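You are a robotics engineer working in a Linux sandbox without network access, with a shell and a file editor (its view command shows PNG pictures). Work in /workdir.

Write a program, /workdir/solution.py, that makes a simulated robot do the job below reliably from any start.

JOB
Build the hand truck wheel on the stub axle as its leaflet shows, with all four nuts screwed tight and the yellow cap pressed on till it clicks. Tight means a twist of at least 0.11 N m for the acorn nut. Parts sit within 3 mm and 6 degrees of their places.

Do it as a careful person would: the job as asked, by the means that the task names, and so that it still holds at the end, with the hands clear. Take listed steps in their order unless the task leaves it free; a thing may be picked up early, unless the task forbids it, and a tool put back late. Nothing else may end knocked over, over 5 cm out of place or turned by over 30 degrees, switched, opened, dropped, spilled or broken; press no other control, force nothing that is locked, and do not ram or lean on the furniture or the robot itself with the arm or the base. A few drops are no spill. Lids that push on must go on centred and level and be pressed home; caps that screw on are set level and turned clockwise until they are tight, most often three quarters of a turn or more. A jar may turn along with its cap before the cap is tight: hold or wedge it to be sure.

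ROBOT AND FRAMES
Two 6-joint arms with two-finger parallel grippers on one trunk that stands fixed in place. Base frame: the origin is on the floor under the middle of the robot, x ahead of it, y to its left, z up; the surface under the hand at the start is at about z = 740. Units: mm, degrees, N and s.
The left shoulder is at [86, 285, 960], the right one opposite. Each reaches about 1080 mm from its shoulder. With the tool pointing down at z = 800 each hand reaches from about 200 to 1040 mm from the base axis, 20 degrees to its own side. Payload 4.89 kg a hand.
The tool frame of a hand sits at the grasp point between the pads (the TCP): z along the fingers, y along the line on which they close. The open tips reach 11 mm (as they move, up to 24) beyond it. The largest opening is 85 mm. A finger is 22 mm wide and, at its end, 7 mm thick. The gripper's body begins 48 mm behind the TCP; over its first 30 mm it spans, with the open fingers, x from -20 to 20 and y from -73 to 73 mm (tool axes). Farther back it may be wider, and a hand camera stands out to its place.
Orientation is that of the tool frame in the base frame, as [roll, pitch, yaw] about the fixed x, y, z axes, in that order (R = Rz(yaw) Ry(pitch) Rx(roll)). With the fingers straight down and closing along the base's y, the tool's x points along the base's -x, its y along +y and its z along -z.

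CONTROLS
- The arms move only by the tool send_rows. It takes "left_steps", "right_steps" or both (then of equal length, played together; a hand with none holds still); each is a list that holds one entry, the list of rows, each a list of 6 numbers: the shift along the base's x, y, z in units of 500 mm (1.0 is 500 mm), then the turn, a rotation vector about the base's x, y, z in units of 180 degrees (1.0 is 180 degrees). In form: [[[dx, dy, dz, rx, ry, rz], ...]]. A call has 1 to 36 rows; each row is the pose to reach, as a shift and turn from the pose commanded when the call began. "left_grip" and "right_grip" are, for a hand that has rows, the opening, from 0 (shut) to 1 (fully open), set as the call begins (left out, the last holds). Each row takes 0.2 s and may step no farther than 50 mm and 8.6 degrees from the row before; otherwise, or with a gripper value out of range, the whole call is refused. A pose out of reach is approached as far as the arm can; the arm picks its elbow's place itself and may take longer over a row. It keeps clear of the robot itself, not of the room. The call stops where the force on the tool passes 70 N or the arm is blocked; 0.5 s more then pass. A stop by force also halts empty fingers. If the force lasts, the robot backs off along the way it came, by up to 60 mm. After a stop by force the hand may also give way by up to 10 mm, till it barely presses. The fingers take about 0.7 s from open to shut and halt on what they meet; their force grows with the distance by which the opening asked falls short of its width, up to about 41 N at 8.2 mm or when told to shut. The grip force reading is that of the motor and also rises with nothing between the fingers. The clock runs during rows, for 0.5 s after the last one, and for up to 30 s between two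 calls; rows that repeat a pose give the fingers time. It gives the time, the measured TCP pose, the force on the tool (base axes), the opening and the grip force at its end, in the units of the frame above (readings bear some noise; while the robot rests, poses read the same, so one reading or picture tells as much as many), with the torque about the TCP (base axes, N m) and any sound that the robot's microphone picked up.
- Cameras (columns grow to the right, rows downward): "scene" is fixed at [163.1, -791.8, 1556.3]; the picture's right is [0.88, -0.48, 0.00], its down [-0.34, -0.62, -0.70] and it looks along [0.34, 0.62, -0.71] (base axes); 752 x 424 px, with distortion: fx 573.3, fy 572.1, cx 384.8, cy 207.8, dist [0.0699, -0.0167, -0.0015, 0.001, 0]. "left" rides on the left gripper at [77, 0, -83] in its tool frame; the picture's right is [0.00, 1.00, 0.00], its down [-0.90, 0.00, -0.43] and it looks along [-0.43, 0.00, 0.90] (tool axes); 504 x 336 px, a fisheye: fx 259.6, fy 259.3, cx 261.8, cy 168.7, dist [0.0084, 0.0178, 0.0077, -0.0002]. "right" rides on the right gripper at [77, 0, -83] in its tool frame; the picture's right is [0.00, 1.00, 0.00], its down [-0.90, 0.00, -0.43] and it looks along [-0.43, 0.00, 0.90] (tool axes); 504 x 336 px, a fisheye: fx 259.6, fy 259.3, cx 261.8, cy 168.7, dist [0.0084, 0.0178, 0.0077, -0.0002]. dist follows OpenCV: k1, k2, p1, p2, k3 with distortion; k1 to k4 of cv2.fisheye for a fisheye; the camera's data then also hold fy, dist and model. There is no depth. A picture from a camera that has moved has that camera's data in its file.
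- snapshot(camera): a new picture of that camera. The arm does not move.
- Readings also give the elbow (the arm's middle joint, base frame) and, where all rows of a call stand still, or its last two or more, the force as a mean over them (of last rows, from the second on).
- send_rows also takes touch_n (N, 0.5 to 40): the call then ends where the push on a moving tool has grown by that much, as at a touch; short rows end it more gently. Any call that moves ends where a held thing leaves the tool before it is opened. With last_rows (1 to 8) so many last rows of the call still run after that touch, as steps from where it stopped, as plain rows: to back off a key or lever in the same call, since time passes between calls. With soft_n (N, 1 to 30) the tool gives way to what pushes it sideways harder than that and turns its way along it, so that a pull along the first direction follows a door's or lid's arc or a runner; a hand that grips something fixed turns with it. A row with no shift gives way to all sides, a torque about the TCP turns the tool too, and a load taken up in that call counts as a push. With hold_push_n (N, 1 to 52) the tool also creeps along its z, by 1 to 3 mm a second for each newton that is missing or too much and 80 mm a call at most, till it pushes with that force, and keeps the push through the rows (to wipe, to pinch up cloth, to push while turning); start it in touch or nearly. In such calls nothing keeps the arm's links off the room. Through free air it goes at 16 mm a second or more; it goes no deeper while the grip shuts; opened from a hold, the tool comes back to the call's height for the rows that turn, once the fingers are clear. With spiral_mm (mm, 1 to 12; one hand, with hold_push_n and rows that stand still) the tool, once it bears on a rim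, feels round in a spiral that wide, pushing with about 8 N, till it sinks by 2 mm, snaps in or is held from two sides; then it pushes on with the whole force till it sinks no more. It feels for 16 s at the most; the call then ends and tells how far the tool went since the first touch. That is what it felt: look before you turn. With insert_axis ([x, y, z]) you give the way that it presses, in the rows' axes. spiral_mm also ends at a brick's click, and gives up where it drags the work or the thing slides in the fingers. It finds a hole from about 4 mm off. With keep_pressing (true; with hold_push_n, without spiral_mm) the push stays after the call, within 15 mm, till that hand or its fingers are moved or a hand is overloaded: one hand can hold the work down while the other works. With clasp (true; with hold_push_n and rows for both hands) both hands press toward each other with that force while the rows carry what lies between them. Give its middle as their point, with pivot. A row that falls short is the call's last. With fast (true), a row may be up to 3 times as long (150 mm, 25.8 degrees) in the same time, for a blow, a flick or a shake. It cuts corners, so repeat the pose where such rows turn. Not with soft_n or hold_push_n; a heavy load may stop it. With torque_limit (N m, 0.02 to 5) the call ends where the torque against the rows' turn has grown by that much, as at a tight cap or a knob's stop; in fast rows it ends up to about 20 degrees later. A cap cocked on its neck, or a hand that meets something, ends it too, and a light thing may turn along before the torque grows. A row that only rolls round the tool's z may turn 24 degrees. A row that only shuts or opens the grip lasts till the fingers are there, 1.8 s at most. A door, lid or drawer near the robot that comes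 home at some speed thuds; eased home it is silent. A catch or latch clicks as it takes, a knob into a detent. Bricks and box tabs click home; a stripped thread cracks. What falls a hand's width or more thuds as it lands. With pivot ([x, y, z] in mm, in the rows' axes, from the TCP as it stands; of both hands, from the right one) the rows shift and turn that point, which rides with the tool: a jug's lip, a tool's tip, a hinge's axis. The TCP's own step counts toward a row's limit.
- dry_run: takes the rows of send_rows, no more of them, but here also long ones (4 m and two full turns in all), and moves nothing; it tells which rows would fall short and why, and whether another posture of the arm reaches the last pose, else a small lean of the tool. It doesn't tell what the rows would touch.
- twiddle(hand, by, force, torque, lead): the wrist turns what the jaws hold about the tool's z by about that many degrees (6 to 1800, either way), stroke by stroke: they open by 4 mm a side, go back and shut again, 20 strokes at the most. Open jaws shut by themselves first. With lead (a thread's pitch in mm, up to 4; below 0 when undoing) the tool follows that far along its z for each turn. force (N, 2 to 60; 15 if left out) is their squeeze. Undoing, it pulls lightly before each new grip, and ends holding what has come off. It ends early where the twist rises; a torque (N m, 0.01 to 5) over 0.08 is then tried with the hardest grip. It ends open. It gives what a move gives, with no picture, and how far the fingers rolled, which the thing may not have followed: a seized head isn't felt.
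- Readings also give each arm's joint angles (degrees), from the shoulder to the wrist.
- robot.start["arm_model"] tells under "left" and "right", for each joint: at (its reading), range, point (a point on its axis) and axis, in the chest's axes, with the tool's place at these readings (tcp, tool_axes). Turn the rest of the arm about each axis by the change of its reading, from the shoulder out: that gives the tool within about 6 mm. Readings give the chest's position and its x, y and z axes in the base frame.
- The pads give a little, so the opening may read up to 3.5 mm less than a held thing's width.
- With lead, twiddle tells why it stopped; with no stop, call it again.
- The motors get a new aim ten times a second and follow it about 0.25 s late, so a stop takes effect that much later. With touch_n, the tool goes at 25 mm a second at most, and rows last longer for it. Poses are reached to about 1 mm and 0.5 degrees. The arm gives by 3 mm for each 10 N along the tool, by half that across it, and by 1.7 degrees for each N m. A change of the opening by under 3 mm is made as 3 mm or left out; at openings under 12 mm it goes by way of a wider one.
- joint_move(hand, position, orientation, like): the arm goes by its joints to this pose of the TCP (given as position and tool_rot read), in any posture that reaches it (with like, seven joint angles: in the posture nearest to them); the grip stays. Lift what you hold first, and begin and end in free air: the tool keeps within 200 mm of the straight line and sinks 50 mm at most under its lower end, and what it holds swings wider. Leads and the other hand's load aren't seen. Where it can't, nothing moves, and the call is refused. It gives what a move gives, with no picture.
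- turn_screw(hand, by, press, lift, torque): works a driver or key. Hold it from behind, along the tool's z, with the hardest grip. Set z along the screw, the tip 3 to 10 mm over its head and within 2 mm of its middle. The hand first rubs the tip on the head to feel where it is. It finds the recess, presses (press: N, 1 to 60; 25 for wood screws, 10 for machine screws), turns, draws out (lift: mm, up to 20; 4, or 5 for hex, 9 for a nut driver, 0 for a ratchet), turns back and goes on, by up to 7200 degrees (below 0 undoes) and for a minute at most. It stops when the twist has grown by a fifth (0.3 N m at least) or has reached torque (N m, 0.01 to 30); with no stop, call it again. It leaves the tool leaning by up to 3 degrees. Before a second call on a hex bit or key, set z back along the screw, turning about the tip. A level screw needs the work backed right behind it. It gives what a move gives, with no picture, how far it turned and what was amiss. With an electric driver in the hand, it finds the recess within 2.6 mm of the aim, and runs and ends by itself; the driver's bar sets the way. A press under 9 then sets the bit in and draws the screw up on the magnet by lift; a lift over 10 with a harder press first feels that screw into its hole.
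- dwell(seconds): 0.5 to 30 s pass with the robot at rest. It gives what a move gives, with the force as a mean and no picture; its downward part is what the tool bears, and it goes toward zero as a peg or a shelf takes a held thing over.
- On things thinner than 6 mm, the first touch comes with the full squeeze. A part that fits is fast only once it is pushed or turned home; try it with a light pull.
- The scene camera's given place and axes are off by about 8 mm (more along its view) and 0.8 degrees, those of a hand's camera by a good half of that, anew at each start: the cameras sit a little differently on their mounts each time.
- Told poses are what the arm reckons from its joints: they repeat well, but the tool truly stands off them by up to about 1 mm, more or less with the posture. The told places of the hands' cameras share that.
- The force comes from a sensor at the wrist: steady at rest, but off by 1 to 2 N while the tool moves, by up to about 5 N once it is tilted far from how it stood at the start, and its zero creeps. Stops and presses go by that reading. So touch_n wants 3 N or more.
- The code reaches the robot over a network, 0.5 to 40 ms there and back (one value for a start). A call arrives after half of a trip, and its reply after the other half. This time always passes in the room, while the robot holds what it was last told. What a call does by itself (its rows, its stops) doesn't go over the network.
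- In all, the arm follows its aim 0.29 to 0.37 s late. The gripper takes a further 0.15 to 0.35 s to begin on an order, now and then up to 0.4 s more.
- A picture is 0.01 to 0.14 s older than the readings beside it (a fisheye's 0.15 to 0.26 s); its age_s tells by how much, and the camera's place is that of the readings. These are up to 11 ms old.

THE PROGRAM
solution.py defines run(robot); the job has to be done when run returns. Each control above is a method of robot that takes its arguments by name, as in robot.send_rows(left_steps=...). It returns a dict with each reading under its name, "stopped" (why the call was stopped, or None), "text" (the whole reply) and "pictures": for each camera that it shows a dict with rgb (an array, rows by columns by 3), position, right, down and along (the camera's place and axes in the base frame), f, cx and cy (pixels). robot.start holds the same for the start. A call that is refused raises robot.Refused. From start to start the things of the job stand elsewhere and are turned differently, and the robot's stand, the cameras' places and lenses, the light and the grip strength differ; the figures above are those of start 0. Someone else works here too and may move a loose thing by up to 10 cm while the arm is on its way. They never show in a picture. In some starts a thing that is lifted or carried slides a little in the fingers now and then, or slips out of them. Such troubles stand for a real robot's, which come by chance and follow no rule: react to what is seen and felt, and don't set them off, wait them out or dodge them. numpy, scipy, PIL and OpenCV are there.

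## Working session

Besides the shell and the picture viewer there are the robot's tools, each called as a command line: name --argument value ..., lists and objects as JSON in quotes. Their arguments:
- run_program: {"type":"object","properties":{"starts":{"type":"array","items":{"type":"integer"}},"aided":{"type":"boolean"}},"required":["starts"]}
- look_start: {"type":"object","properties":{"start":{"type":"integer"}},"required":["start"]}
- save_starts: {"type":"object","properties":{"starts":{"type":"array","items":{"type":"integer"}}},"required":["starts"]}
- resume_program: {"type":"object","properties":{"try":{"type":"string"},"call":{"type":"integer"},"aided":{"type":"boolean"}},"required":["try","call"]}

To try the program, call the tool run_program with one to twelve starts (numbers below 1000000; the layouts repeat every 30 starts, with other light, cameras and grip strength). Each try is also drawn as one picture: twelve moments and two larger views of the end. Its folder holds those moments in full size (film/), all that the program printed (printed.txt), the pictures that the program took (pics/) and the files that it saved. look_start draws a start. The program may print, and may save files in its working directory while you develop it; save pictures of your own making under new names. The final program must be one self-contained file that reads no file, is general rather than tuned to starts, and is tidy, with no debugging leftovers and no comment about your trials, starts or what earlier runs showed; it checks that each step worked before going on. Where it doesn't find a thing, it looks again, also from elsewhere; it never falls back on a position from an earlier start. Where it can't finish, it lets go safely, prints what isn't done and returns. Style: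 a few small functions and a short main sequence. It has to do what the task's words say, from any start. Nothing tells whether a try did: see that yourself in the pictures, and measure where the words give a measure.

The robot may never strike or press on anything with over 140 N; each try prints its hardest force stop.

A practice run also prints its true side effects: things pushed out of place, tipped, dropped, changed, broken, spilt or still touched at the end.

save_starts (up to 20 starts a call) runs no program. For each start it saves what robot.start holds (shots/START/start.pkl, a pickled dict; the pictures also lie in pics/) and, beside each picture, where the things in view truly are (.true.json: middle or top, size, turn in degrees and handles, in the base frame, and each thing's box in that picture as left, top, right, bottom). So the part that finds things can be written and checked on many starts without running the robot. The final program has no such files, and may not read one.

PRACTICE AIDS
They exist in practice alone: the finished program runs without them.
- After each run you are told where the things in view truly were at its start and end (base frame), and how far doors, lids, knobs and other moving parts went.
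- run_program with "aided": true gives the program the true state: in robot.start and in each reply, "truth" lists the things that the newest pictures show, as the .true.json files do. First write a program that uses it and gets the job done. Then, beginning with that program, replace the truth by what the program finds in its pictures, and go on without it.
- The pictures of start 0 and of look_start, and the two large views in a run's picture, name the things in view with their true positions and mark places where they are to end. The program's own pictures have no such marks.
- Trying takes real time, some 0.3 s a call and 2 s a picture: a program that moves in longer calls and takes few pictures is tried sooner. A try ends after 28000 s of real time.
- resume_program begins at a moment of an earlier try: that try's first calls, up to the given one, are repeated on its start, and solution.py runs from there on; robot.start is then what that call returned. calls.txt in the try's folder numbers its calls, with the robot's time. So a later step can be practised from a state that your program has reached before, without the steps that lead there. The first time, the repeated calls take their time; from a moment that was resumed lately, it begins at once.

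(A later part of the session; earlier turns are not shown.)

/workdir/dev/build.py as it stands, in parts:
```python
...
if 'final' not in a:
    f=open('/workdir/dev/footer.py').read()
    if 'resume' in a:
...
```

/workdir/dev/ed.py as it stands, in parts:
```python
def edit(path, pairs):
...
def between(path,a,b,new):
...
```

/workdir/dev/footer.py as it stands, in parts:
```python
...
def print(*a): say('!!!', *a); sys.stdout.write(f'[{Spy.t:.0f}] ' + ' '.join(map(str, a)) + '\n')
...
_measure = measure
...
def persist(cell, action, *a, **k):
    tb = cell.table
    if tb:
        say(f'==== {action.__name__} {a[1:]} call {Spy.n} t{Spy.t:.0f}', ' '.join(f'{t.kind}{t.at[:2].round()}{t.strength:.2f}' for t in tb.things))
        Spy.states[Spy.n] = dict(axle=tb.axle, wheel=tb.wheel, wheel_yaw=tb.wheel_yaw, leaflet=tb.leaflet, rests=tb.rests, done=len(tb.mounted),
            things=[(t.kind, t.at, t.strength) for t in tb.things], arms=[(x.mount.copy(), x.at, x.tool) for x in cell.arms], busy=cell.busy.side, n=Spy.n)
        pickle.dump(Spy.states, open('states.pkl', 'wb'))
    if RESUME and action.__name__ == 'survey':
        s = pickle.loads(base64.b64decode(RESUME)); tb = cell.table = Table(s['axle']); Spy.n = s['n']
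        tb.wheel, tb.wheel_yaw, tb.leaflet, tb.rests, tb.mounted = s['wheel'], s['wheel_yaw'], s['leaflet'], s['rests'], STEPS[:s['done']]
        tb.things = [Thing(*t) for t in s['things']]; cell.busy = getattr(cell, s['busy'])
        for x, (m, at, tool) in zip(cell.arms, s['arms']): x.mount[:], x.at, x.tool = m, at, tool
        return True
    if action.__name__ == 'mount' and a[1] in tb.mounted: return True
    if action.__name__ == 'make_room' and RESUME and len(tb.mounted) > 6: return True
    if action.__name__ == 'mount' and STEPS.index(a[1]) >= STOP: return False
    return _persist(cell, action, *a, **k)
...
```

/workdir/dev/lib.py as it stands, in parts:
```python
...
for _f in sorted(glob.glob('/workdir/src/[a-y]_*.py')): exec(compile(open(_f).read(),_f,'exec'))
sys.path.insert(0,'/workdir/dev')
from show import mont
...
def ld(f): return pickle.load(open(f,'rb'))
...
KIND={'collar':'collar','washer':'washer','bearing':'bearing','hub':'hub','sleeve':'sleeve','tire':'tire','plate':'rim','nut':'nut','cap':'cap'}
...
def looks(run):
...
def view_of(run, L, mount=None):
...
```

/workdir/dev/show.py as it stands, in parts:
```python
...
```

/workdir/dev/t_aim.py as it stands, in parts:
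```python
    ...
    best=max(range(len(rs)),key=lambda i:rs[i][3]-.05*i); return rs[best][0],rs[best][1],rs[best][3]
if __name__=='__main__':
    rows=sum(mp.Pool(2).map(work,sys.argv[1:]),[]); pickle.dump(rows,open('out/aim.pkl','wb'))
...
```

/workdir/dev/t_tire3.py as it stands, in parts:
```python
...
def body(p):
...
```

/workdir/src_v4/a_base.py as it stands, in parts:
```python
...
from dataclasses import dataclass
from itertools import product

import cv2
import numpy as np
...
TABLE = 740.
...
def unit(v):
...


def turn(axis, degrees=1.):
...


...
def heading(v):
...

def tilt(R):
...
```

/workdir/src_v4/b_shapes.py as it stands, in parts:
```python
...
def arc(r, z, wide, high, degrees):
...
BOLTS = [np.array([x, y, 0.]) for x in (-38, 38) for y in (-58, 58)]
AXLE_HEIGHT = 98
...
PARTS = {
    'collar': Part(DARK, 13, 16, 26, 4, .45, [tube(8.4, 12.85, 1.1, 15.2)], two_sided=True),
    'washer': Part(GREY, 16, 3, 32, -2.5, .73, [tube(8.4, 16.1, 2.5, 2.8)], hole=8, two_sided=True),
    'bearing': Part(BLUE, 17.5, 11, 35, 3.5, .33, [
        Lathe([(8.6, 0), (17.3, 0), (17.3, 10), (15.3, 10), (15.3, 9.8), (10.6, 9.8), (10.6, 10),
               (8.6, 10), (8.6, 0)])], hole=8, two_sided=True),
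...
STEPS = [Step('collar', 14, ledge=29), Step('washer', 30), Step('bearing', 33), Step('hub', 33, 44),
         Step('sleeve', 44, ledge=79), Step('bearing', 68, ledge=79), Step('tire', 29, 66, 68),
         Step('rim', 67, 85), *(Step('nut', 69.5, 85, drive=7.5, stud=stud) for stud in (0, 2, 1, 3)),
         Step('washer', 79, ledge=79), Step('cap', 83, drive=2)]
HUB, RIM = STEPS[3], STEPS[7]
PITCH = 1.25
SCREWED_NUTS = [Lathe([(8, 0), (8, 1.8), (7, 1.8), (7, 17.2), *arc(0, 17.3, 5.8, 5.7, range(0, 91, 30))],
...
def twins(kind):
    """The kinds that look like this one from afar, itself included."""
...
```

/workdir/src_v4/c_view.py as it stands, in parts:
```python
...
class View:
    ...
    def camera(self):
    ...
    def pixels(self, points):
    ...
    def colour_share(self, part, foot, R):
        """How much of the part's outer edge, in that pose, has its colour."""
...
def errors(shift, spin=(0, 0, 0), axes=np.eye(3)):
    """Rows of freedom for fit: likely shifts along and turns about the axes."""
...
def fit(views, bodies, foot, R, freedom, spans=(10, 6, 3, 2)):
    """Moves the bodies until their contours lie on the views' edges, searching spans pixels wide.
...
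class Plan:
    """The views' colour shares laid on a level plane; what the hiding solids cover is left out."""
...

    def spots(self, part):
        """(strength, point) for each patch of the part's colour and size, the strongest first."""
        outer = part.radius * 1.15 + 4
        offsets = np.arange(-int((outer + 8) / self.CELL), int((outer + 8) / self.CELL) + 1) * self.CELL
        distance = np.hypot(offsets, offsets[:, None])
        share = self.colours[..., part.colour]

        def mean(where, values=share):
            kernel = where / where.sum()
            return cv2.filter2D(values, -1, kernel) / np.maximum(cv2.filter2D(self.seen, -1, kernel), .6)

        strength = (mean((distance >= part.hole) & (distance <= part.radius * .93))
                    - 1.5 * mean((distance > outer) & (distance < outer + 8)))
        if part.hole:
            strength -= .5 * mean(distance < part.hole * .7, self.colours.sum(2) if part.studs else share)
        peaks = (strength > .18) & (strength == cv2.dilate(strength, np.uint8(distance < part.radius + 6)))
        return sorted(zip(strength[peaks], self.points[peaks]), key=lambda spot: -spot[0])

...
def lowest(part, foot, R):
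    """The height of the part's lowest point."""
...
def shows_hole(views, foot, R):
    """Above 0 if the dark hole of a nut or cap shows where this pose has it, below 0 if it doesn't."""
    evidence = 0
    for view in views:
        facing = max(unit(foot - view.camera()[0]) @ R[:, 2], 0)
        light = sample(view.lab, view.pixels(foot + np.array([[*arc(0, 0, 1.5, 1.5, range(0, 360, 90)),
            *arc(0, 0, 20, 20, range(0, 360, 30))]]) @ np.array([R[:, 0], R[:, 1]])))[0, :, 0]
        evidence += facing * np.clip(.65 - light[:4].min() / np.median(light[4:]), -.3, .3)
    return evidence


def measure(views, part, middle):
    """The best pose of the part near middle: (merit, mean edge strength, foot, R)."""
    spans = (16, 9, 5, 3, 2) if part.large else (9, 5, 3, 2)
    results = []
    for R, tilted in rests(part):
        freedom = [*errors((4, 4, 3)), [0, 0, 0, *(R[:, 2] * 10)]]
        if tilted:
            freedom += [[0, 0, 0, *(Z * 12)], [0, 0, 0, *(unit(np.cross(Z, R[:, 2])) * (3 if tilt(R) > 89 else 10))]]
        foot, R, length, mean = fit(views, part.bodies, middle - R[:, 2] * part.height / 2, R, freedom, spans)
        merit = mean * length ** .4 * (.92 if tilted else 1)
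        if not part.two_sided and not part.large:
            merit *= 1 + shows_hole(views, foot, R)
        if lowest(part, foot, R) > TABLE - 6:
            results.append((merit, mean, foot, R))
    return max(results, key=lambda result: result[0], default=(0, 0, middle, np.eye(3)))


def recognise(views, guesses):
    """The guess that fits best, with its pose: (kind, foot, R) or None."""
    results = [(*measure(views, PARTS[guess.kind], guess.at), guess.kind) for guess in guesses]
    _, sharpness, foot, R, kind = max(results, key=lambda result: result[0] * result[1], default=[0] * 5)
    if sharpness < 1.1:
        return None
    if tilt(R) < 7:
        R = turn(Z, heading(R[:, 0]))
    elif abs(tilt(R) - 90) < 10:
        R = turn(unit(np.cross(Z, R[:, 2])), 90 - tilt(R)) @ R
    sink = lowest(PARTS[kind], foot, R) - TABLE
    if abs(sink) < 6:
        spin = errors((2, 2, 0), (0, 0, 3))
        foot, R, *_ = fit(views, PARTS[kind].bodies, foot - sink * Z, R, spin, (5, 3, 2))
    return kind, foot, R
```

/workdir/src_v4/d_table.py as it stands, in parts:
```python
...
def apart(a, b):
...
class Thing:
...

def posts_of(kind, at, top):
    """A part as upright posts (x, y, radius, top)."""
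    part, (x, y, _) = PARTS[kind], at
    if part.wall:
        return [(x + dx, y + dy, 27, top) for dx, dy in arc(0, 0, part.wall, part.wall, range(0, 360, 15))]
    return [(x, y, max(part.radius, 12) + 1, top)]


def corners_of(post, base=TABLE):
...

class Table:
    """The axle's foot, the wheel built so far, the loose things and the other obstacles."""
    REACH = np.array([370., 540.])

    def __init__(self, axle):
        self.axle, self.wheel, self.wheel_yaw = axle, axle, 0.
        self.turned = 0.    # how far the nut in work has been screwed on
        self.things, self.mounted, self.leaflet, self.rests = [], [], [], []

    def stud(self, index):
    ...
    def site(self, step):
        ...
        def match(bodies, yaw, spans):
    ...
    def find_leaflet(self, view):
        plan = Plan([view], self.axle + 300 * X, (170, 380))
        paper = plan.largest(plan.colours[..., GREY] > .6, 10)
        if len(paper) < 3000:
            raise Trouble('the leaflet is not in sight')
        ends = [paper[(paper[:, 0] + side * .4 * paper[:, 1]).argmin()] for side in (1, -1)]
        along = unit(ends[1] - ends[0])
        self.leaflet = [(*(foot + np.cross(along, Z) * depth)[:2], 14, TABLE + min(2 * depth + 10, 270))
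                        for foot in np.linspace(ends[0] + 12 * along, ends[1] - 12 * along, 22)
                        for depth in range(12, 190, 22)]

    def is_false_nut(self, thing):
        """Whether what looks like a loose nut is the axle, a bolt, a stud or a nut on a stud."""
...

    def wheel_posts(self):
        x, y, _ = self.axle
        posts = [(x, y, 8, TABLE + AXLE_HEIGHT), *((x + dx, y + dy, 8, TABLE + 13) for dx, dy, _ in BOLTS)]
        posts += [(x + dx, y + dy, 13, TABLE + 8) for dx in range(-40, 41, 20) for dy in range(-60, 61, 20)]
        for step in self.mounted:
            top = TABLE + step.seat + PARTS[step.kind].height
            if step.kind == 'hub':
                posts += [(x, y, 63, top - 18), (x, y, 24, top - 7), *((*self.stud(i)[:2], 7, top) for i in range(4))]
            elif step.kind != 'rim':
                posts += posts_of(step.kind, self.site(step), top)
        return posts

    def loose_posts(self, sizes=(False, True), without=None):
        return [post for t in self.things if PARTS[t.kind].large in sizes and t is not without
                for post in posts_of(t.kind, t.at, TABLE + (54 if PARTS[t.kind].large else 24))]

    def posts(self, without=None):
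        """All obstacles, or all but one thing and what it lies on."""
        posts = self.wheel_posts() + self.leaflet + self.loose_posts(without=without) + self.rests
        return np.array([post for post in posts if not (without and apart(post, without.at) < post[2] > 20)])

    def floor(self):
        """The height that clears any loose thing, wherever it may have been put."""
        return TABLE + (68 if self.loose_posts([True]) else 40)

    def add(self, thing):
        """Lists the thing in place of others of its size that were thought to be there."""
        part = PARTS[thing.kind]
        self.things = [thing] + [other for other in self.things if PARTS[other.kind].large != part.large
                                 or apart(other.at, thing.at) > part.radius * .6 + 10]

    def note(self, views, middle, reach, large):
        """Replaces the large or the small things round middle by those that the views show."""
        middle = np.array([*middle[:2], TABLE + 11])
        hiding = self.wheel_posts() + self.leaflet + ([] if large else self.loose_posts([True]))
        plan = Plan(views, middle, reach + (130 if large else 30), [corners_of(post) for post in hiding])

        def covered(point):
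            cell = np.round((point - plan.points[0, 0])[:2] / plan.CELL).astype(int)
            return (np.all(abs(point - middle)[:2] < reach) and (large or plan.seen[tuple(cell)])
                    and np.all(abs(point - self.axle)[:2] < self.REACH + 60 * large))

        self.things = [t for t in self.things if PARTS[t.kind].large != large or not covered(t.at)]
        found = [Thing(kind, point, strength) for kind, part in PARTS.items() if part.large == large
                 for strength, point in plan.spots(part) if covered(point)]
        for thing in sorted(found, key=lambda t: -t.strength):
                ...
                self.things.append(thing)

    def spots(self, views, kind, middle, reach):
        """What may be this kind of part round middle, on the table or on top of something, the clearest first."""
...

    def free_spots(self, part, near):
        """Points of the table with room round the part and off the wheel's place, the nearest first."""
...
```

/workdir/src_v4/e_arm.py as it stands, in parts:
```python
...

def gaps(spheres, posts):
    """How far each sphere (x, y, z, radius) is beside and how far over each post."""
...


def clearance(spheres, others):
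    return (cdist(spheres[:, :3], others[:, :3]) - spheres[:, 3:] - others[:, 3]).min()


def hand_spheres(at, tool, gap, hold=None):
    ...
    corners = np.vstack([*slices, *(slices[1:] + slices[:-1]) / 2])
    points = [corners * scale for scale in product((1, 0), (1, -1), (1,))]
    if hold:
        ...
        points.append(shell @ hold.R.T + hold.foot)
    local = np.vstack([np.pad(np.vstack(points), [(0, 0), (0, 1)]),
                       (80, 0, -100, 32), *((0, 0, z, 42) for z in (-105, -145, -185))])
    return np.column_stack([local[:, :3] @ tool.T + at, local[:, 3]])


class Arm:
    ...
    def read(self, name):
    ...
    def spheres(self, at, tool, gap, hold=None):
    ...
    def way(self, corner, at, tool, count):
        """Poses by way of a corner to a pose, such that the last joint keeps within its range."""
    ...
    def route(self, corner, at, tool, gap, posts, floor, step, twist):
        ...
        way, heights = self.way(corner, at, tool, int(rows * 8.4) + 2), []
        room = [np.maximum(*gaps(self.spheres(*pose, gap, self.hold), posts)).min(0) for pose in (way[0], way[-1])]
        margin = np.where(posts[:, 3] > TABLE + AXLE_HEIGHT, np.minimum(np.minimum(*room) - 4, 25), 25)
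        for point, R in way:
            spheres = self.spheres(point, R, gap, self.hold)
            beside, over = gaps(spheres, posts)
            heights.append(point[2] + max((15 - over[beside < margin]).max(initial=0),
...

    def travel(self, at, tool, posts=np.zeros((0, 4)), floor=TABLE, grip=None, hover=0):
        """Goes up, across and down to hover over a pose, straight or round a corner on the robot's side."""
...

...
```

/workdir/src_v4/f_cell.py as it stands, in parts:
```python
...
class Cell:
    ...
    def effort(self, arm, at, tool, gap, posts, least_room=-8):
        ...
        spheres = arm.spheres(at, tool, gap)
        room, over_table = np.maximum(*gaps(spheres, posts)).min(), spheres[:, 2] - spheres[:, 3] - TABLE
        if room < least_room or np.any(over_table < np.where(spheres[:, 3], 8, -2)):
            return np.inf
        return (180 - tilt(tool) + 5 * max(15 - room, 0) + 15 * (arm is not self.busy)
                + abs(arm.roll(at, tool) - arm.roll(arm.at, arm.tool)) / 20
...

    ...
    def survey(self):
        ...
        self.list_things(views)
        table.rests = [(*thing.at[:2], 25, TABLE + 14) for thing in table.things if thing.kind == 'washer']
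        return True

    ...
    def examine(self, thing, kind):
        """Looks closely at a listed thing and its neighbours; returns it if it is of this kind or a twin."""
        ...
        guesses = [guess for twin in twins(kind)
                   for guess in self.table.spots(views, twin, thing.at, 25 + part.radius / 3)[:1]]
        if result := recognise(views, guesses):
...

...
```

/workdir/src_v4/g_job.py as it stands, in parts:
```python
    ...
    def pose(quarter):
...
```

View /workdir/out/m.png

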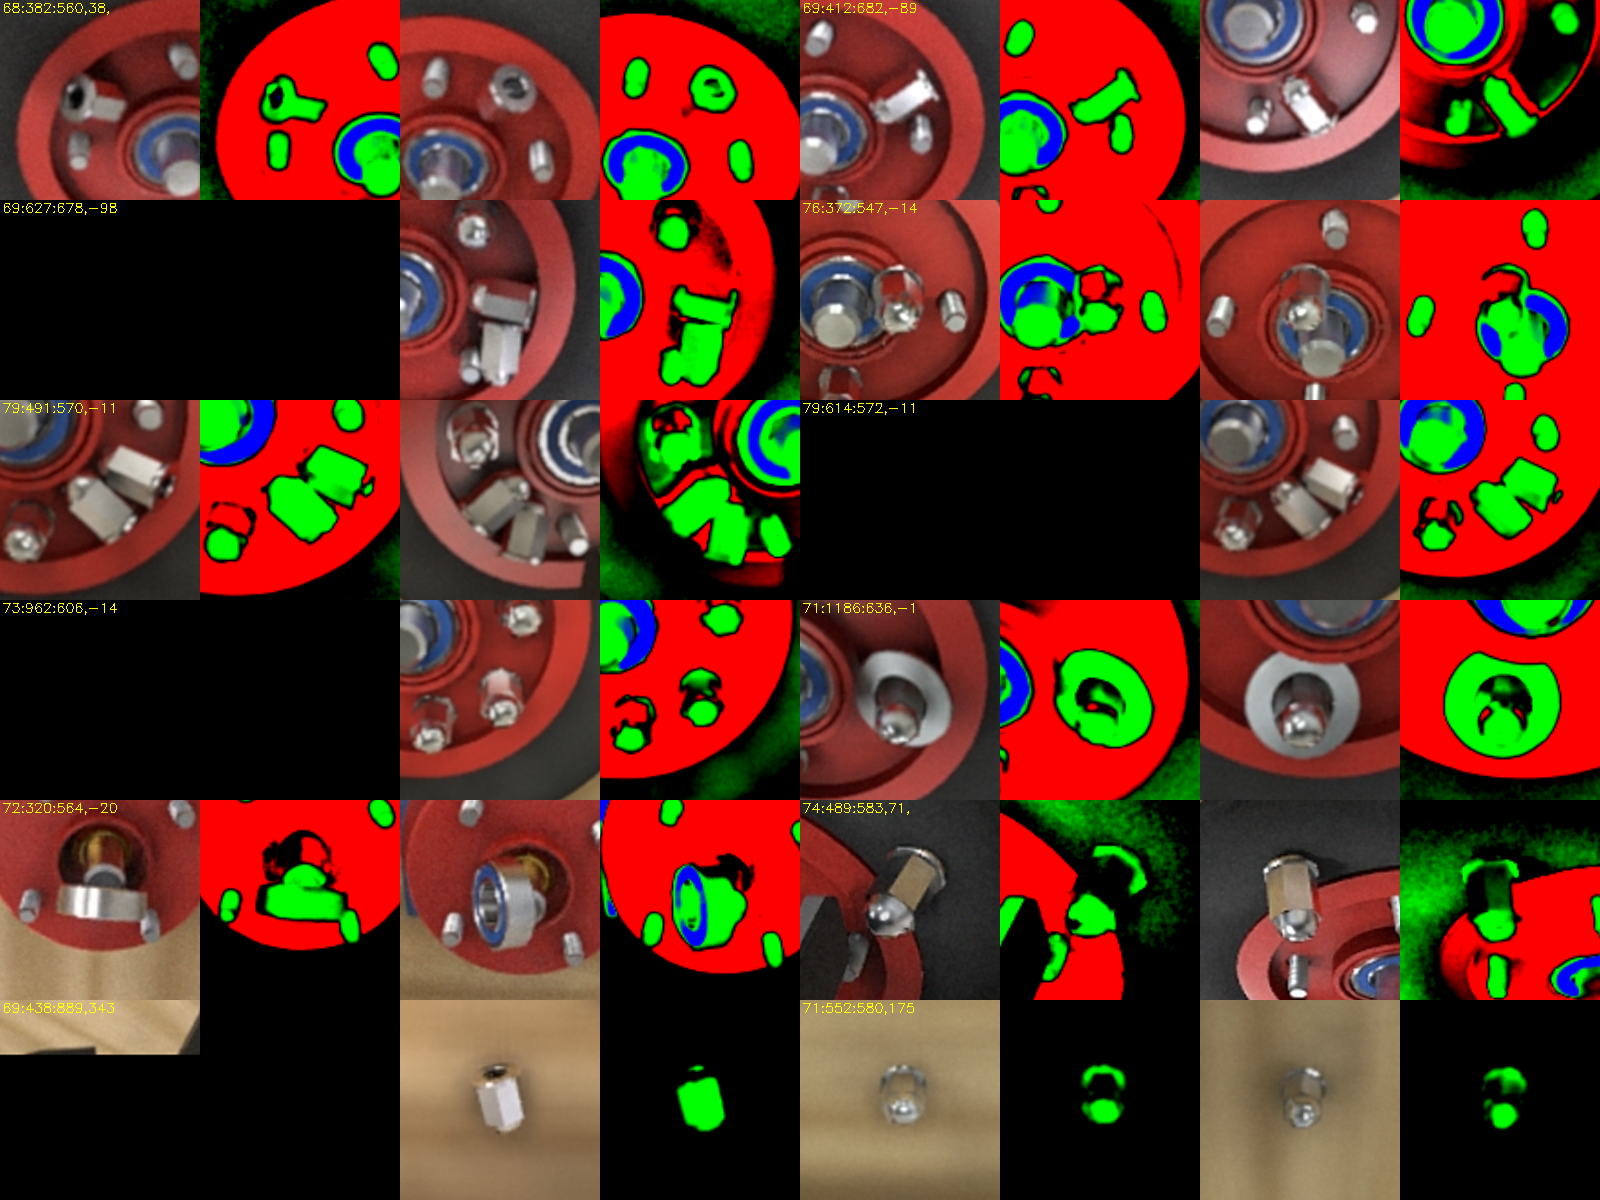

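```bash
cd /workdir; cat > dev/mkset.py <<'E'
# builds out/examset.pkl: every examine with its two looks, table state and truth
import sys; sys.path.insert(0,'/workdir/dev')
from lib import *
out=[]
for run in sorted(os.listdir('runs')):
    if run[:3] not in sys.argv[1:] or not os.path.exists(f'runs/{run}/states.pkl'): continue
    Ls=looks(run); S=ld(f'runs/{run}/states.pkl'); last=0; yaw=None
    lines=open(f'runs/{run}/log.txt').read().split('\n')
    for i,l in enumerate(lines):
        if m:=re.match(r'  (\d+) t',l): last=int(m[1])
        if m:=re.match(r' WHEEL #\d+ True \[(.*?)\] yaw (\S+)',l): yaw=(np.array(m[1].split(),float),float(m[2]))
        m=re.match(r'EXAMINE (\w+) \[(.*?)\] (\S+) for (\w+)',l)
        if not m: continue
        spin=None
        for x in lines[i+1:i+40]:
            if x.startswith(('EXAMINE','!!!')): break
            if 'look_at.spin' in x: spin=int(x.split()[0]); break
        if not spin: continue
        two=[L for L in Ls if abs(L['n']-spin)==1]
        if len(two)<2 or not two[0].get('truth'): continue
        truth={(t['name'],*np.round(t['centre'])):t for L in two for t in L['truth']}
        out.append(dict(run=run,n=two[0]['n'],two=two,state=S[max(k for k in S if k<=spin)],yaw=yaw,at=np.array(m[2].split(),float),kind=m[4],truth=list(truth.values())))
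pickle.dump(out,open('out/examset.pkl','wb')); print(len(out))
E
python3 dev/mkset.py 020 021 022 024
cat > dev/t_exam.py <<'E'
# re-runs examine on the labelled set: t_exam.py [easy|hard|none] [every N] [-v] [RUN:N ..]
import sys; sys.path.insert(0,'/workdir/dev')
from lib import *
from multiprocessing import Pool
def table_of(c):
    s=c['state']; tb=Table(s['axle']); tb.wheel,tb.wheel_yaw,tb.leaflet,tb.rests,tb.mounted=s['wheel'],s['wheel_yaw'],s['leaflet'],s['rests'],STEPS[:s['done']]
    tb.things=[Thing(*t) for t in s['things']]
    if c['yaw']: tb.wheel,tb.wheel_yaw=c['yaw']
    return tb
def kind_of(t): return KIND.get(t['name'].split()[-1])
def loose(c,r=30):
    ax=c['state']['axle']; out=[]
    for t in c['truth']:
        d=apart(t['centre'],ax); k=kind_of(t); level=t['tilt']<3 or t['tilt']>177
        if k not in twins(c['kind']) or apart(t['centre'],c['at'])>r+PARTS[c['kind']].radius/3 or d<3 and level: continue
        hub=[h for h in c['truth'] if kind_of(h)=='hub']
        if k=='nut' and level and abs(d-38)<2 and hub and abs((heading(t['centre']-ax)-hub[0]['yaw'])%90-45)<4: continue
        out.append(t)
    return out
def group(c):
    ts=loose(c,22)
    if not loose(c,45): return 'none'
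    if not ts: return 'edge'
    return 'hard' if c['state']['done']>3 and apart(ts[0]['centre'],c['state']['axle'])<125 or ts[0]['centre'][2]>772 else 'easy'
class Stub(Cell):
    def __init__(s,tb,views): s.table,s.views=tb,views
    def look_at(s,*a): return s.views
def one(c):
    cv2.setNumThreads(1)
    tb=table_of(c); th=Thing(c['kind'],c['at']); tb.things.append(th); t0=time.process_time()
    r=Stub(tb,[view_of(c['run'],L) for L in c['two']]).examine(th,c['kind']); dt=time.process_time()-t0
    ts=loose(c,45); t=min(ts,key=lambda t:np.linalg.norm(t['centre']-(r.at if r else c['at'])),default=None)
    if not r: res='ok' if not t else 'miss'
    elif not t or np.linalg.norm(r.at-t['centre'])>12: res='false'
    elif kind_of(t)!=r.kind: res='kind'
    else:
        a=tilt(r.pose[1]); good=abs(a-t['tilt'])<13 or PARTS[r.kind].two_sided and abs(180-a-t['tilt'])<13
        res='ok' if good and np.linalg.norm(r.at-t['centre'])<3 else 'pose'
    ax=c['state']['axle']; f=lambda p:'%d,%d,%d'%tuple(np.round(p))
    return group(c),res,dt,f"{c['run'][1:3]}_{c['run'][9:]}:{c['n']} {c['kind']}@{f(c['at'])} -> {r and f'{r.kind} {f(r.at)} t{tilt(r.pose[1]):.0f}'} | {t and f'{kind_of(t)} '+f(t['centre'])+' t%d r%d'%(t['tilt'],apart(t['centre'],ax))}"
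SET=ld('/workdir/out/examset.pkl')
def pick(name):
    run,n=name.split(':'); return next(c for c in SET if f"{c['run'][1:3]}_{c['run'][9:]}"==run and c['n']==int(n))
if __name__=='__main__':
    a=sys.argv[1:]; C=[pick(x) for x in a if ':' in x] or [c for c in SET if group(c) in a]
    if 'every' in a: C=C[::int(a[a.index('every')+1])]
    with Pool(2) as p: R=p.map(one,C,4)
    from collections import Counter
    for g,res,dt,s in R:
        if res!='ok' and '-q' not in a or '-v' in a: print(g,res,s)
    print(sorted(Counter(r[:2] for r in R).items()),'cpu %.2f'%np.mean([r[2] for r in R]))
E
time python3 dev/t_exam.py easy hard none 2>/dev/null > out/exam0.txt; tail -1 out/exam0.txt; grep ^easy out/exam0.txt
```

```text
1718
Still running in the background as job /tmp/bash_jobs.1000/e58073d0498d (pid 9033).
```

```bash
cd /workdir; tail -14 runs/024_start73/log.txt | cut -c1-330; sleep 240; cat /tmp/bash_jobs.1000/e58073d0498d/stdout
```

```text
!!! the fingers met something over the nut
  1024 DRY right hand would fall short: row 18 (row 18: joint 6 at its end (1 is at the shoulder); short by 3.0 mm and 2.0 degrees; another posture of the arm reaches the last pose)
!!! the right arm cannot get there
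  1025 DRY right hand would fall short: row 18 (row 18: joint 6 at its end (1 is at the shoulder); short by 3.0 mm and 2.0 degrees; another posture of the arm reaches the last pose)
!!! the right arm cannot get there
  1026 DRY right hand would fall short: row 18 (row 18: joint 6 at its end (1 is at the shoulder); short by 3.0 mm and 2.0 degrees; another posture of the arm reaches the last pose)
!!! the right arm cannot get there
  1027 DRY right hand would fall short: row 18 (row 18: joint 6 at its end (1 is at the shoulder); short by 3.0 mm and 2.0 degrees; another posture of the arm reaches the last pose)
!!! the right arm cannot get there
==== <lambda> () call 1027 t1391 nut[ 604. -145.]0.00 nut[ 756. -275.]0.00 washer[ 587. -129.]1.00 tire[213. -94.]0.29 cap[ 887. -370.]0.93 collar[199. 276.]0.29 nut[748.  56.]0.19 nut[ 746. -178.]0.19 nut[ 746. -194.]0.18 washer[ 731. -331.]0.68 collar[ 717. -309.]0.54 nut[ 747. -283.]0.45 nut[ 618. -156.]0.69 nut[ 620. -126.]0
  1029 t1395 r travel 15 {'fast': True} p[ 450.  -520.2 1100. ] F[-0.3  0.5  0.2] Tz-0.03 gap32.0 q[-34, -15, 109, 94, 90, -34]   
==== <lambda> () call 1029 t1395 nut[ 604. -145.]0.00 nut[ 756. -275.]0.00 washer[ 587. -129.]1.00 tire[213. -94.]0.29 cap[ 887. -370.]0.93 collar[199. 276.]0.29 nut[748.  56.]0.19 nut[ 746. -178.]0.19 nut[ 746. -194.]0.18 washer[ 731. -331.]0.68 collar[ 717. -309.]0.54 nut[ 747. -283.]0.45 nut[ 618. -156.]0.69 nut[ 620. -126.]0
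  1031 t1396 l travel 5 {'fast': True} p[ 450.   519.9 1099.9] F[ 0.8 -0.4  0.9] Tz0.0 gap85.1 q[-34, -15, 109, 94, 90, -34]   
!!! Not done: nut, washer, cap
1718
[(('easy', 'false'), 2), (('easy', 'kind'), 3), (('easy', 'miss'), 10), (('easy', 'ok'), 1074), (('easy', 'pose'), 4), (('hard', 'false'), 18), (('hard', 'kind'), 4), (('hard', 'miss'), 4), (('hard', 'ok'), 107), (('hard', 'pose'), 16), (('none', 'false'), 65), (('none', 'ok'), 385)] cpu 1.01
easy pose 20_48:160 bearing@806,-191,751 -> bearing 805,-191,746 t0 | bearing 807,-193,745 t0 r150
easy false 20_49:270 tire@680,-548,766 -> tire 683,-546,778 t7 | tire 680,-548,766 t0 r415
easy miss 20_51:623 nut@556,250,749 -> None | nut 557,249,752 t0 r272
easy miss 22_60:199 hub@318,-97,751 -> None | hub 344,-83,766 t180 r222
easy miss 22_60:219 hub@375,-106,751 -> None | hub 344,-83,766 t180 r222
easy miss 22_60:277 hub@361,-92,751 -> None | hub 344,-83,766 t180 r222
easy kind 22_60:287 hub@344,-82,766 -> rim 348,-79,770 t23 | hub 344,-83,766 t180 r222
easy kind 22_60:344 hub@345,-83,766 -> rim 349,-78,769 t22 | hub 344,-83,766 t180 r222
easy miss 22_60:470 hub@337,-92,751 -> None | hub 344,-83,766 t180 r222
easy miss 22_60:537 hub@376,-102,751 -> None | hub 344,-83,766 t180 r222
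easy pose 22_63:378 hub@670,-101,751 -> hub 673,-98,766 t0 | hub 674,-97,770 t4 r122
easy kind 24_68:204 sleeve@579,-225,752 -> cap 581,-224,755 t90 | sleeve 579,-225,751 t90 r225
easy pose 24_70:422 nut@719,186,751 -> nut 720,185,748 t90 | nut 718,187,747 t98 r292
easy false 24_71:519 nut@730,50,751 -> washer 722,51,756 t90 | nut 730,50,747 t98 r230
easy miss 24_71:552 nut@580,175,752 -> None | nut 580,175,752 t0 r326
easy miss 24_71:571 nut@555,126,753 -> None | nut 556,125,752 t0 r280
easy pose 24_74:308 nut@579,200,751 -> nut 579,204,748 t90 | nut 579,199,747 t90 r199
easy miss 24_79:64 collar@656,-38,751 -> None | collar 656,-36,748 t0 r145
easy miss 24_79:287 nut@606,150,751 -> None | nut 606,150,752 t0 r303
```

```bash
cd /workdir
python3 - <<'E'
import sys; sys.path.insert(0,'dev')
from ed import *
edit('src/a_base.py',[('from itertools import product\n','from itertools import product\nfrom typing import NamedTuple\n')])
edit('src/b_shapes.py',[
("HUB, RIM = STEPS[3], STEPS[7]\n","HUB, RIM = STEPS[3], STEPS[7]\n"
 "OUTLINES = {'hub': [(62.5, 0, 2, 0), (52.5, 0, 35, 0), (20, 0, 46, 0)],     # radius, base, top, hole\n"
 "            'tire': [(95, 0, 52, 57), (100, 6, 46, 53)],\n"
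 "            'rim': [(50, 0, 2, 0), (62.5, 0, 10, 50), (24, 0, 11, 0)]}\n"),
])
between('src/d_table.py','def posts_of(','class Table:','''class Post(NamedTuple):
    """An obstacle as an upright cylinder; it may be a ring and may hang over the table."""
    x: float
    y: float
    radius: float
    top: float
    hole: float = 0.
    base: float = 0.

    def solids(self, lowest=TABLE):
        """The corners of convex solids that make it up."""
        around, levels = np.arange(0, 360, 30), np.linspace(max(self.base, lowest), self.top, 3)
        return [np.array([(x, y, z) for r in {self.radius, self.hole} for x, y in arc(self.x, self.y, r, r, angles)
                          for z in levels]) for angles in (around[:, None] + (0, 15, 30) if self.hole else [around])]


def gaps(spheres, posts):
    """How far each sphere (x, y, z, radius) is beside, over and under each post."""
    _, _, radius, top, hole, base = np.transpose(posts)
    distance, z, size = cdist(spheres[:, :2], np.array(posts)[:, :2]), spheres[:, 2:3], spheres[:, 3:]
    beside = np.maximum(distance - radius, np.where(hole, hole - distance, -np.inf))
    return beside - size, z - top - size, base - z - size


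def room(spheres, posts):
    return np.max(gaps(spheres, posts), 0).min()


def as_spheres(points, radius=0.):
    return np.pad(np.atleast_2d(points), [(0, 0), (0, 1)], constant_values=radius)


def top_at(posts, point, margin):
    """The height of what stands within margin of the point."""
    return np.array(posts)[gaps(as_spheres(point), posts)[0][0] < margin, 3].max(initial=TABLE)


''')
edit('src/d_table.py',[
("[(*(foot + np.cross(along, Z) * depth)[:2], 14, TABLE + min(2 * depth + 10, 270))","[Post(*(foot + np.cross(along, Z) * depth)[:2], 14, TABLE + min(2 * depth + 10, 270))"),
("[corners_of(post) for post in hiding])\n\n        def covered","[solid for post in hiding for solid in post.solids()])\n\n        def covered"),
])
between('src/d_table.py','    def wheel_posts(self):','    def floor(self):','''    def wheel_posts(self):
        x, y, _ = self.axle
        posts = [Post(x, y, 8, TABLE + AXLE_HEIGHT), Post(x, y, 15, TABLE + 14)]
        posts += [Post(x + dx, y + dy, 8, TABLE + 13) for dx, dy, _ in BOLTS]
        posts += [Post(x + dx, y + dy, 13, TABLE + 8) for dx in range(-40, 41, 20) for dy in range(-60, 61, 20)]
        for step in self.mounted:
            part, (x, y, z) = PARTS[step.kind], self.site(step)
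            outline = OUTLINES.get(step.kind, [(part.radius, 0, part.height, 0)])
            posts += [Post(x, y, radius, z + top, hole, z + base) for radius, base, top, hole in outline]
            posts += [Post(*self.stud(index)[:2], 4.5, z + 52, 0, z + 35) for index in range(4) if step is HUB]
        return posts

    def loose_posts(self, sizes=(False, True), without=None):
        return [Post(*t.at[:2], max(part.radius, 12) + 1, TABLE + 54 if part.large else t.at[2] + 13, 49 * bool(part.wall))
                for t in self.things if (part := PARTS[t.kind]).large in sizes and t is not without]

    def posts(self, without=None):
        """All obstacles, or all but one thing and the loose thing or rest that it lies on."""
        loose = [post for post in self.loose_posts(without=without) + self.rests
                 if not (without and post.radius > 20 and post.hole <= apart(post, without.at) < post.radius)]
        return np.array(self.wheel_posts() + self.leaflet + loose)

    def supports(self, kind):
        """What a loose part of this kind may lie on."""
        return self.wheel_posts() + self.rests + ([] if PARTS[kind].large else self.loose_posts([True]))

    def admits(self, kind, foot, R):
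        """Whether a part may lie like this: it neither floats nor is sunk into the wheel or the leaflet."""
        part = PARTS[kind]
        points = np.vstack([body.points[::7] for body in part.bodies]) @ R.T + foot
        under = top_at(self.supports(kind), points.mean(0), part.radius + 6)
        return (TABLE - 6 < lowest(part, foot, R) < under + 8 + 50 * part.large
                and room(as_spheres(points), self.wheel_posts() + self.leaflet) > -4.5)

''')
between('src/d_table.py','    def spots(self, views, kind','    def free_spots(','''    def spots(self, views, kind, middle, reach, least=.18):
        """What may be this kind of part round middle, on the table or on top of something, the clearest first."""
        part, wheel, below = PARTS[kind], self.wheel_posts(), self.supports(kind)
        low, high = min(part.height / 2, part.radius), max(part.height / 2, min(part.radius, 16)) + 9
        found, best = [], []
        for z in np.arange(TABLE + low, top_at(below, middle, reach + part.radius) + high, 6):
            hiding = [solid for post in wheel if post.top > z + 15 or post.radius < 10 and not part.large
                      for solid in post.solids(top_at(wheel, post[:3], -10) if post.radius < 10 else TABLE)]
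            plan = Plan(views, np.array([*middle[:2], z]), reach + part.radius * 1.2 + 12, hiding)
            found += [Thing(kind, point, strength) for strength, point in plan.spots(part, least)
                      if apart(point, middle) < reach and z < top_at(below, point, part.radius) + high
                      and (part.large or room(as_spheres(point), wheel) > low - 6)
                      and room(as_spheres(point), self.leaflet) > 5]
        for thing in sorted(found, key=lambda t: -t.strength):
            if all(np.linalg.norm(thing.at - other.at) > part.radius + 8 for other in best):
                best.append(thing)
        return [thing for thing in best if not self.is_false_nut(thing)]

''')
edit('src/c_view.py',[
("    def spots(self, part):","    def spots(self, part, least=.18):"),("(strength > .18)","(strength > least)"),
("light[:4].min() / np.median(light[4:])","light[:4].min() / (np.median(light[4:]) + 1)"),
("def measure(views, part, middle):\n    \"\"\"The best pose of the part near middle: (merit, mean edge strength, foot, R).\"\"\"\n",
 "def measure(views, kind, middle, admits):\n    \"\"\"The best admitted pose of the part near middle: (merit, mean edge strength, foot, R).\"\"\"\n    part = PARTS[kind]\n"),
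("        if lowest(part, foot, R) > TABLE - 6:\n","        if admits(kind, foot, R):\n"),
("def recognise(views, guesses):","def recognise(views, guesses, admits):"),
("measure(views, PARTS[guess.kind], guess.at)","measure(views, guess.kind, guess.at, admits)"),
])
between('src/e_arm.py','def gaps(spheres, posts):','def clearance(','')
edit('src/e_arm.py',[
("product((1, 0), (1, -1), (1,))","product((1, .5, 0), (1, -1), (1,))"),
("    local = np.vstack([np.pad(np.vstack(points), [(0, 0), (0, 1)]),\n                       (80, 0, -100, 32), *((0, 0, z, 42) for z in (-105, -145, -185))])",
 "    local = np.vstack([as_spheres(np.vstack(points)), (80, 0, -100, 32), *((0, 0, z, 42) for z in (-105, -145, -185))])"),
("        room = [np.maximum(*gaps(self.spheres(*pose, gap, self.hold), posts)).min(0) for pose in (way[0], way[-1])]\n        margin = np.where(posts[:, 3] > TABLE + AXLE_HEIGHT, np.minimum(np.minimum(*room) - 4, 25), 25)",
 "        ends = np.vstack([self.spheres(*pose, gap, self.hold) for pose in (way[0], way[-1])])\n        margin = np.where(posts[:, 3] > TABLE + 120, np.minimum(np.max(gaps(ends, posts), 0).min(0) - 4, 25), 25)"),
("beside, over = gaps(spheres, posts)","beside, over, _ = gaps(spheres, posts)"),
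("posts=np.zeros((0, 4))","posts=np.zeros((0, 6))"),
])
edit('src/f_cell.py',[
("        room, over_table = np.maximum(*gaps(spheres, posts)).min(), spheres[:, 2] - spheres[:, 3] - TABLE\n        if room < least_room","        free, over_table = room(spheres, posts), spheres[:, 2] - spheres[:, 3] - TABLE\n        if free < least_room"),
("5 * max(15 - room, 0)","5 * max(15 - free, 0)"),
("[(*thing.at[:2], 25, TABLE + 14)","[Post(*thing.at[:2], 25, TABLE + 14)"),
("25 + part.radius / 3)[:1]]","25 + part.radius / 3, .1)[:1]]"),
("recognise(views, guesses):","recognise(views, guesses, self.table.admits):"),
])
edit('dev/t_exam.py',[("s['leaflet'],s['rests'],STEPS","[Post(*p) for p in s['leaflet']],[Post(*p) for p in s['rests']],STEPS")])
edit('dev/footer.py',[("leaflet=tb.leaflet, rests=tb.rests","leaflet=[*map(tuple, tb.leaflet)], rests=[*map(tuple, tb.rests)]"),
("s['leaflet'], s['rests'], STEPS","[Post(*p) for p in s['leaflet']], [Post(*p) for p in s['rests']], STEPS"),
("def measure(views, part, middle):\n    r = _measure(views, part, middle); kind = next(k for k, p in PARTS.items() if p is part)","def measure(views, kind, *a):\n    r = _measure(views, kind, *a)")])
E
grep -n "TABLE + 120" src/*.py; time python3 dev/t_exam.py hard 2>&1 | cut -c1-140
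```

```text
src/e_arm.py:161:        margin = np.where(posts[:, 3] > TABLE + 120, np.minimum(np.max(gaps(ends, posts), 0).min(0) - 4, 25), 25)
hard miss 20_49:375 tire@593,-133,751 -> None | tire 584,-133,773 t5 r25
hard miss 20_49:395 tire@596,-139,751 -> None | tire 585,-134,773 t5 r25
hard kind 22_63:421 sleeve@571,-197,818 -> cap 573,-198,819 t90 | sleeve 572,-196,818 t90 r45
hard miss 22_64:333 rim@598,-244,836 -> None | rim 595,-258,829 t6 r61
hard pose 22_65:279 tire@599,50,751 -> tire 585,48,784 t11 | tire 584,48,781 t11 r149
hard false 22_66:531 washer@671,-204,749 -> washer 664,-197,756 t90 | washer 677,-207,755 t90 r84
hard miss 22_66:677 tire@625,-167,751 -> None | tire 616,-158,774 t0 r9
hard pose 24_68:382 nut@560,42,814 -> nut 556,44,820 t90 | nut 560,38,819 t123 r37
hard pose 24_68:628 nut@581,57,778 -> nut 570,37,821 t90 | nut 570,38,819 t122 r37
hard miss 24_68:661 nut@489,89,751 -> None | nut 491,88,752 t0 r114
hard pose 24_68:703 nut@578,52,766 -> nut 560,37,820 t90 | nut 561,36,817 t90 r35
hard false 24_68:851 nut@556,37,851 -> washer 554,18,848 t54 | nut 558,34,850 t9 r34
hard false 24_68:856 nut@560,25,833 -> washer 559,35,834 t54 | nut 558,34,850 t9 r34
hard pose 24_69:412 nut@679,-90,826 -> nut 679,-89,821 t90 | nut 682,-89,821 t75 r34
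hard pose 24_69:648 nut@677,-99,819 -> nut 682,-84,829 t90 | nut 679,-78,820 t72 r42
hard false 24_69:752 nut@675,-99,828 -> washer 688,-92,822 t67 | nut 685,-81,817 t98 r35
hard false 24_69:953 nut@679,-105,817 -> washer 694,-96,840 t54 | nut 686,-86,817 t98 r32
hard pose 24_71:394 nut@622,-114,826 -> nut 625,-118,820 t90 | nut 625,-118,817 t98 r33
hard pose 24_71:1151 washer@660,-184,778 -> washer 637,-180,818 t0 | washer 636,-181,816 t18 r37
hard pose 24_71:1355 cap@663,-209,829 -> cap 661,-209,833 t0 | cap 661,-209,832 t15 r74
hard miss 24_72:320 bearing@565,-201,832 -> None | bearing 564,-209,833 t64 r9
hard pose 24_73:806 nut@612,-130,766 -> nut 596,-149,824 t0 | nut 597,-148,821 t0 r32
hard pose 24_73:895 nut@598,-149,826 -> nut 595,-148,826 t0 | nut 597,-148,821 t0 r32
hard pose 24_74:503 nut@584,75,832 -> nut 587,75,834 t90 | nut 583,71,832 t16 r72
hard miss 24_74:566 nut@556,78,826 -> None | nut 566,90,752 t0 r89
hard false 24_76:434 nut@538,-98,820 -> washer 538,-115,822 t90 | nut 530,-107,829 t0 r55
hard pose 24_76:458 nut@533,-104,784 -> nut 524,-114,833 t90 | nut 516,-112,825 t96 r62
hard false 24_76:653 nut@542,-134,830 -> washer 556,-138,855 t90 | nut 551,-142,831 t0 r16
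hard miss 24_77:607 nut@635,-76,826 -> None | nut 625,-92,748 t90 r89
hard false 24_78:374 nut@688,-37,751 -> washer 692,-41,756 t73 | nut 684,-38,747 t90 r113
hard false 24_79:618 nut@571,-113,824 -> washer 571,-122,849 t21 | nut 572,-115,817 t90 r35
hard pose 24_79:643 nut@579,-126,846 -> nut 573,-114,820 t90 | nut 572,-115,817 t90 r35
hard false 24_79:714 nut@573,-115,819 -> washer 569,-126,840 t0 | nut 572,-115,817 t90 r35
hard pose 24_79:719 nut@588,-99,774 -> nut 573,-115,825 t90 | nut 572,-115,817 t90 r35
hard pose 24_79:757 nut@573,-115,818 -> nut 564,-113,816 t90 | nut 572,-115,817 t90 r35
hard pose 24_79:934 nut@571,-114,819 -> nut 572,-114,819 t90 | nut 570,-114,817 t90 r36
[(('hard', 'false'), 10), (('hard', 'kind'), 1), (('hard', 'miss'), 8), (('hard', 'ok'), 113), (('hard', 'pose'), 17)] cpu 1.07
real	1m21.649s
user	2m40.192s
sys	0m0.325s
```

```bash
cd /workdir; cat > dev/t_hyp.py <<'E'
import sys; sys.path.insert(0,'/workdir/dev')
from t_exam import *
import warnings; warnings.simplefilter('ignore')
def rests2(part,up):
    spins = (0, 30, 60) if part.studs else (0, 30) if part is PARTS['nut'] else (0,)
    tilts = [0, 90] if part.two_sided else [0, 90, 180]
    if part.radius > 1.3 * part.height: tilts += [20, 50]
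    elif up and not part.large: tilts += [15, 70] + [120]*(not part.two_sided)
    for slope in tilts:
        level = slope in (0, 180)
        ways = [0] if level else range(0, 180 if part.two_sided and slope == 90 else 360, 30 if slope == 90 else 60 if slope<60 else 45)
        for way, spin in product(ways, spins if slope in (0,90,180) and (level or not part.studs) else spins[:1]):
            yield turn(Z, way) @ turn(Y, slope) @ turn(Z, spin), not level, slope
def feats(views,part,foot,R):
    ins=[]; outs=[]; area=0
    for v in views:
        eye=(v.camera()[0]-foot)@R
        P=np.vstack([b.points for b in part.bodies]); q=v.pixels(P@R.T+foot)
        hull=cv2.convexHull(np.int32(q.clip(-999,1500)*16)); m=np.zeros(v.rgb.shape[:2],np.uint8); cv2.fillConvexPoly(m,hull,1,shift=4)
        ring=cv2.dilate(m,np.ones((9,9)))-cv2.dilate(m,np.ones((3,3)))
        if part.hole:
            h=v.pixels(np.array([(x,y,part.height) for x,y in arc(0,0,part.hole,part.hole,range(0,360,30))])@R.T+foot)
            cv2.fillConvexPoly(m,cv2.convexHull(np.int32(h.clip(-999,1500)*16)),0,shift=4)
        m=m*v.clear; ring=ring*v.clear; s=v.colours[...,part.colour]
        ins.append((s*m).sum()/(m.sum()+1)); outs.append((s*ring).sum()/(ring.sum()+1)); area+=m.sum()
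    return np.array(ins),np.array(outs),area
def one(c):
    cv2.setNumThreads(1)
    tb=table_of(c); views=[view_of(c['run'],L) for L in c['two']]; part=PARTS[c['kind']]
    tb.note(views,c['at'],120,False); ts=loose(c,45); H=[]
    for kind in twins(c['kind']):
        p=PARTS[kind]
        for gi,g in enumerate(tb.spots(views,kind,c['at'],25+part.radius/3,.08)[:2]):
            up=g.at[2]>TABLE+25
            for R,tilted,slope in rests2(p,up):
                fr=[*errors((4,4,3)),[0,0,0,*(R[:,2]*10)]]
                if tilted: fr+=[[0,0,0,*(Z*12)],[0,0,0,*(unit(np.cross(Z,R[:,2]))*(3 if slope==90 else 10))]]
                foot,R,length,mean=fit(views,p.bodies,g.at-R[:,2]*p.height/2,R,fr,(9,5,3,2))
                if mean<.7: continue
                at=foot+R[:,2]*p.height/2; t=min(ts,key=lambda t:np.linalg.norm(t['centre']-at),default=None)
                if not t or np.linalg.norm(at-t['centre'])>12: res='false'
                elif kind_of(t)!=kind: res='kind'
                else:
                    a=tilt(R); good=abs(a-t['tilt'])<18 or p.two_sided and abs(180-a-t['tilt'])<18
                    res='ok' if good and apart(at,t['centre'])<2.5 and abs(at[2]-t['centre'][2])<5 else 'pose'
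                i,o,area=feats(views,p,foot,R)
                H.append(dict(kind=kind,gi=gi,gs=g.strength,slope=slope,mean=mean,length=length,res=res,at=at,foot=foot,R=R,adm=tb.admits(kind,foot,R),fn=tb.is_false_nut(Thing(kind,at)),
                    hole=shows_hole(views,foot,R) if not p.two_sided else 0,ins=i,outs=o,area=area,cs=np.array([v.colour_share(p,foot,R) for v in views])))
    return dict(name=f"{c['run'][1:3]}_{c['run'][9:]}:{c['n']}",group=group(c),kind=c['kind'],H=H,truth=[(kind_of(t),t['centre'],t['tilt']) for t in ts])
if __name__=='__main__':
    S=[c for c in SET if not PARTS[c['kind']].large]
    bad={l.split()[2] for l in open('/workdir/out/exam0.txt') if l.startswith(('easy','none'))}
    nm=lambda c:f"{c['run'][1:3]}_{c['run'][9:]}:{c['n']}"
    C=[c for i,c in enumerate(S) if group(c)=='hard' or nm(c) in bad or group(c)=='none' and i%2 or group(c)=='easy' and (i%5==0 or c['kind'] in('sleeve','cap'))]
    print(len(C),flush=True)
    with Pool(2) as p: R=p.map(one,C,4)
    pickle.dump(R,open('/workdir/out/hyp.pkl','wb'))
E
time python3 dev/t_hyp.py
```

```text
656
real	4m28.196s
user	8m45.814s
sys	0m0.510s
```

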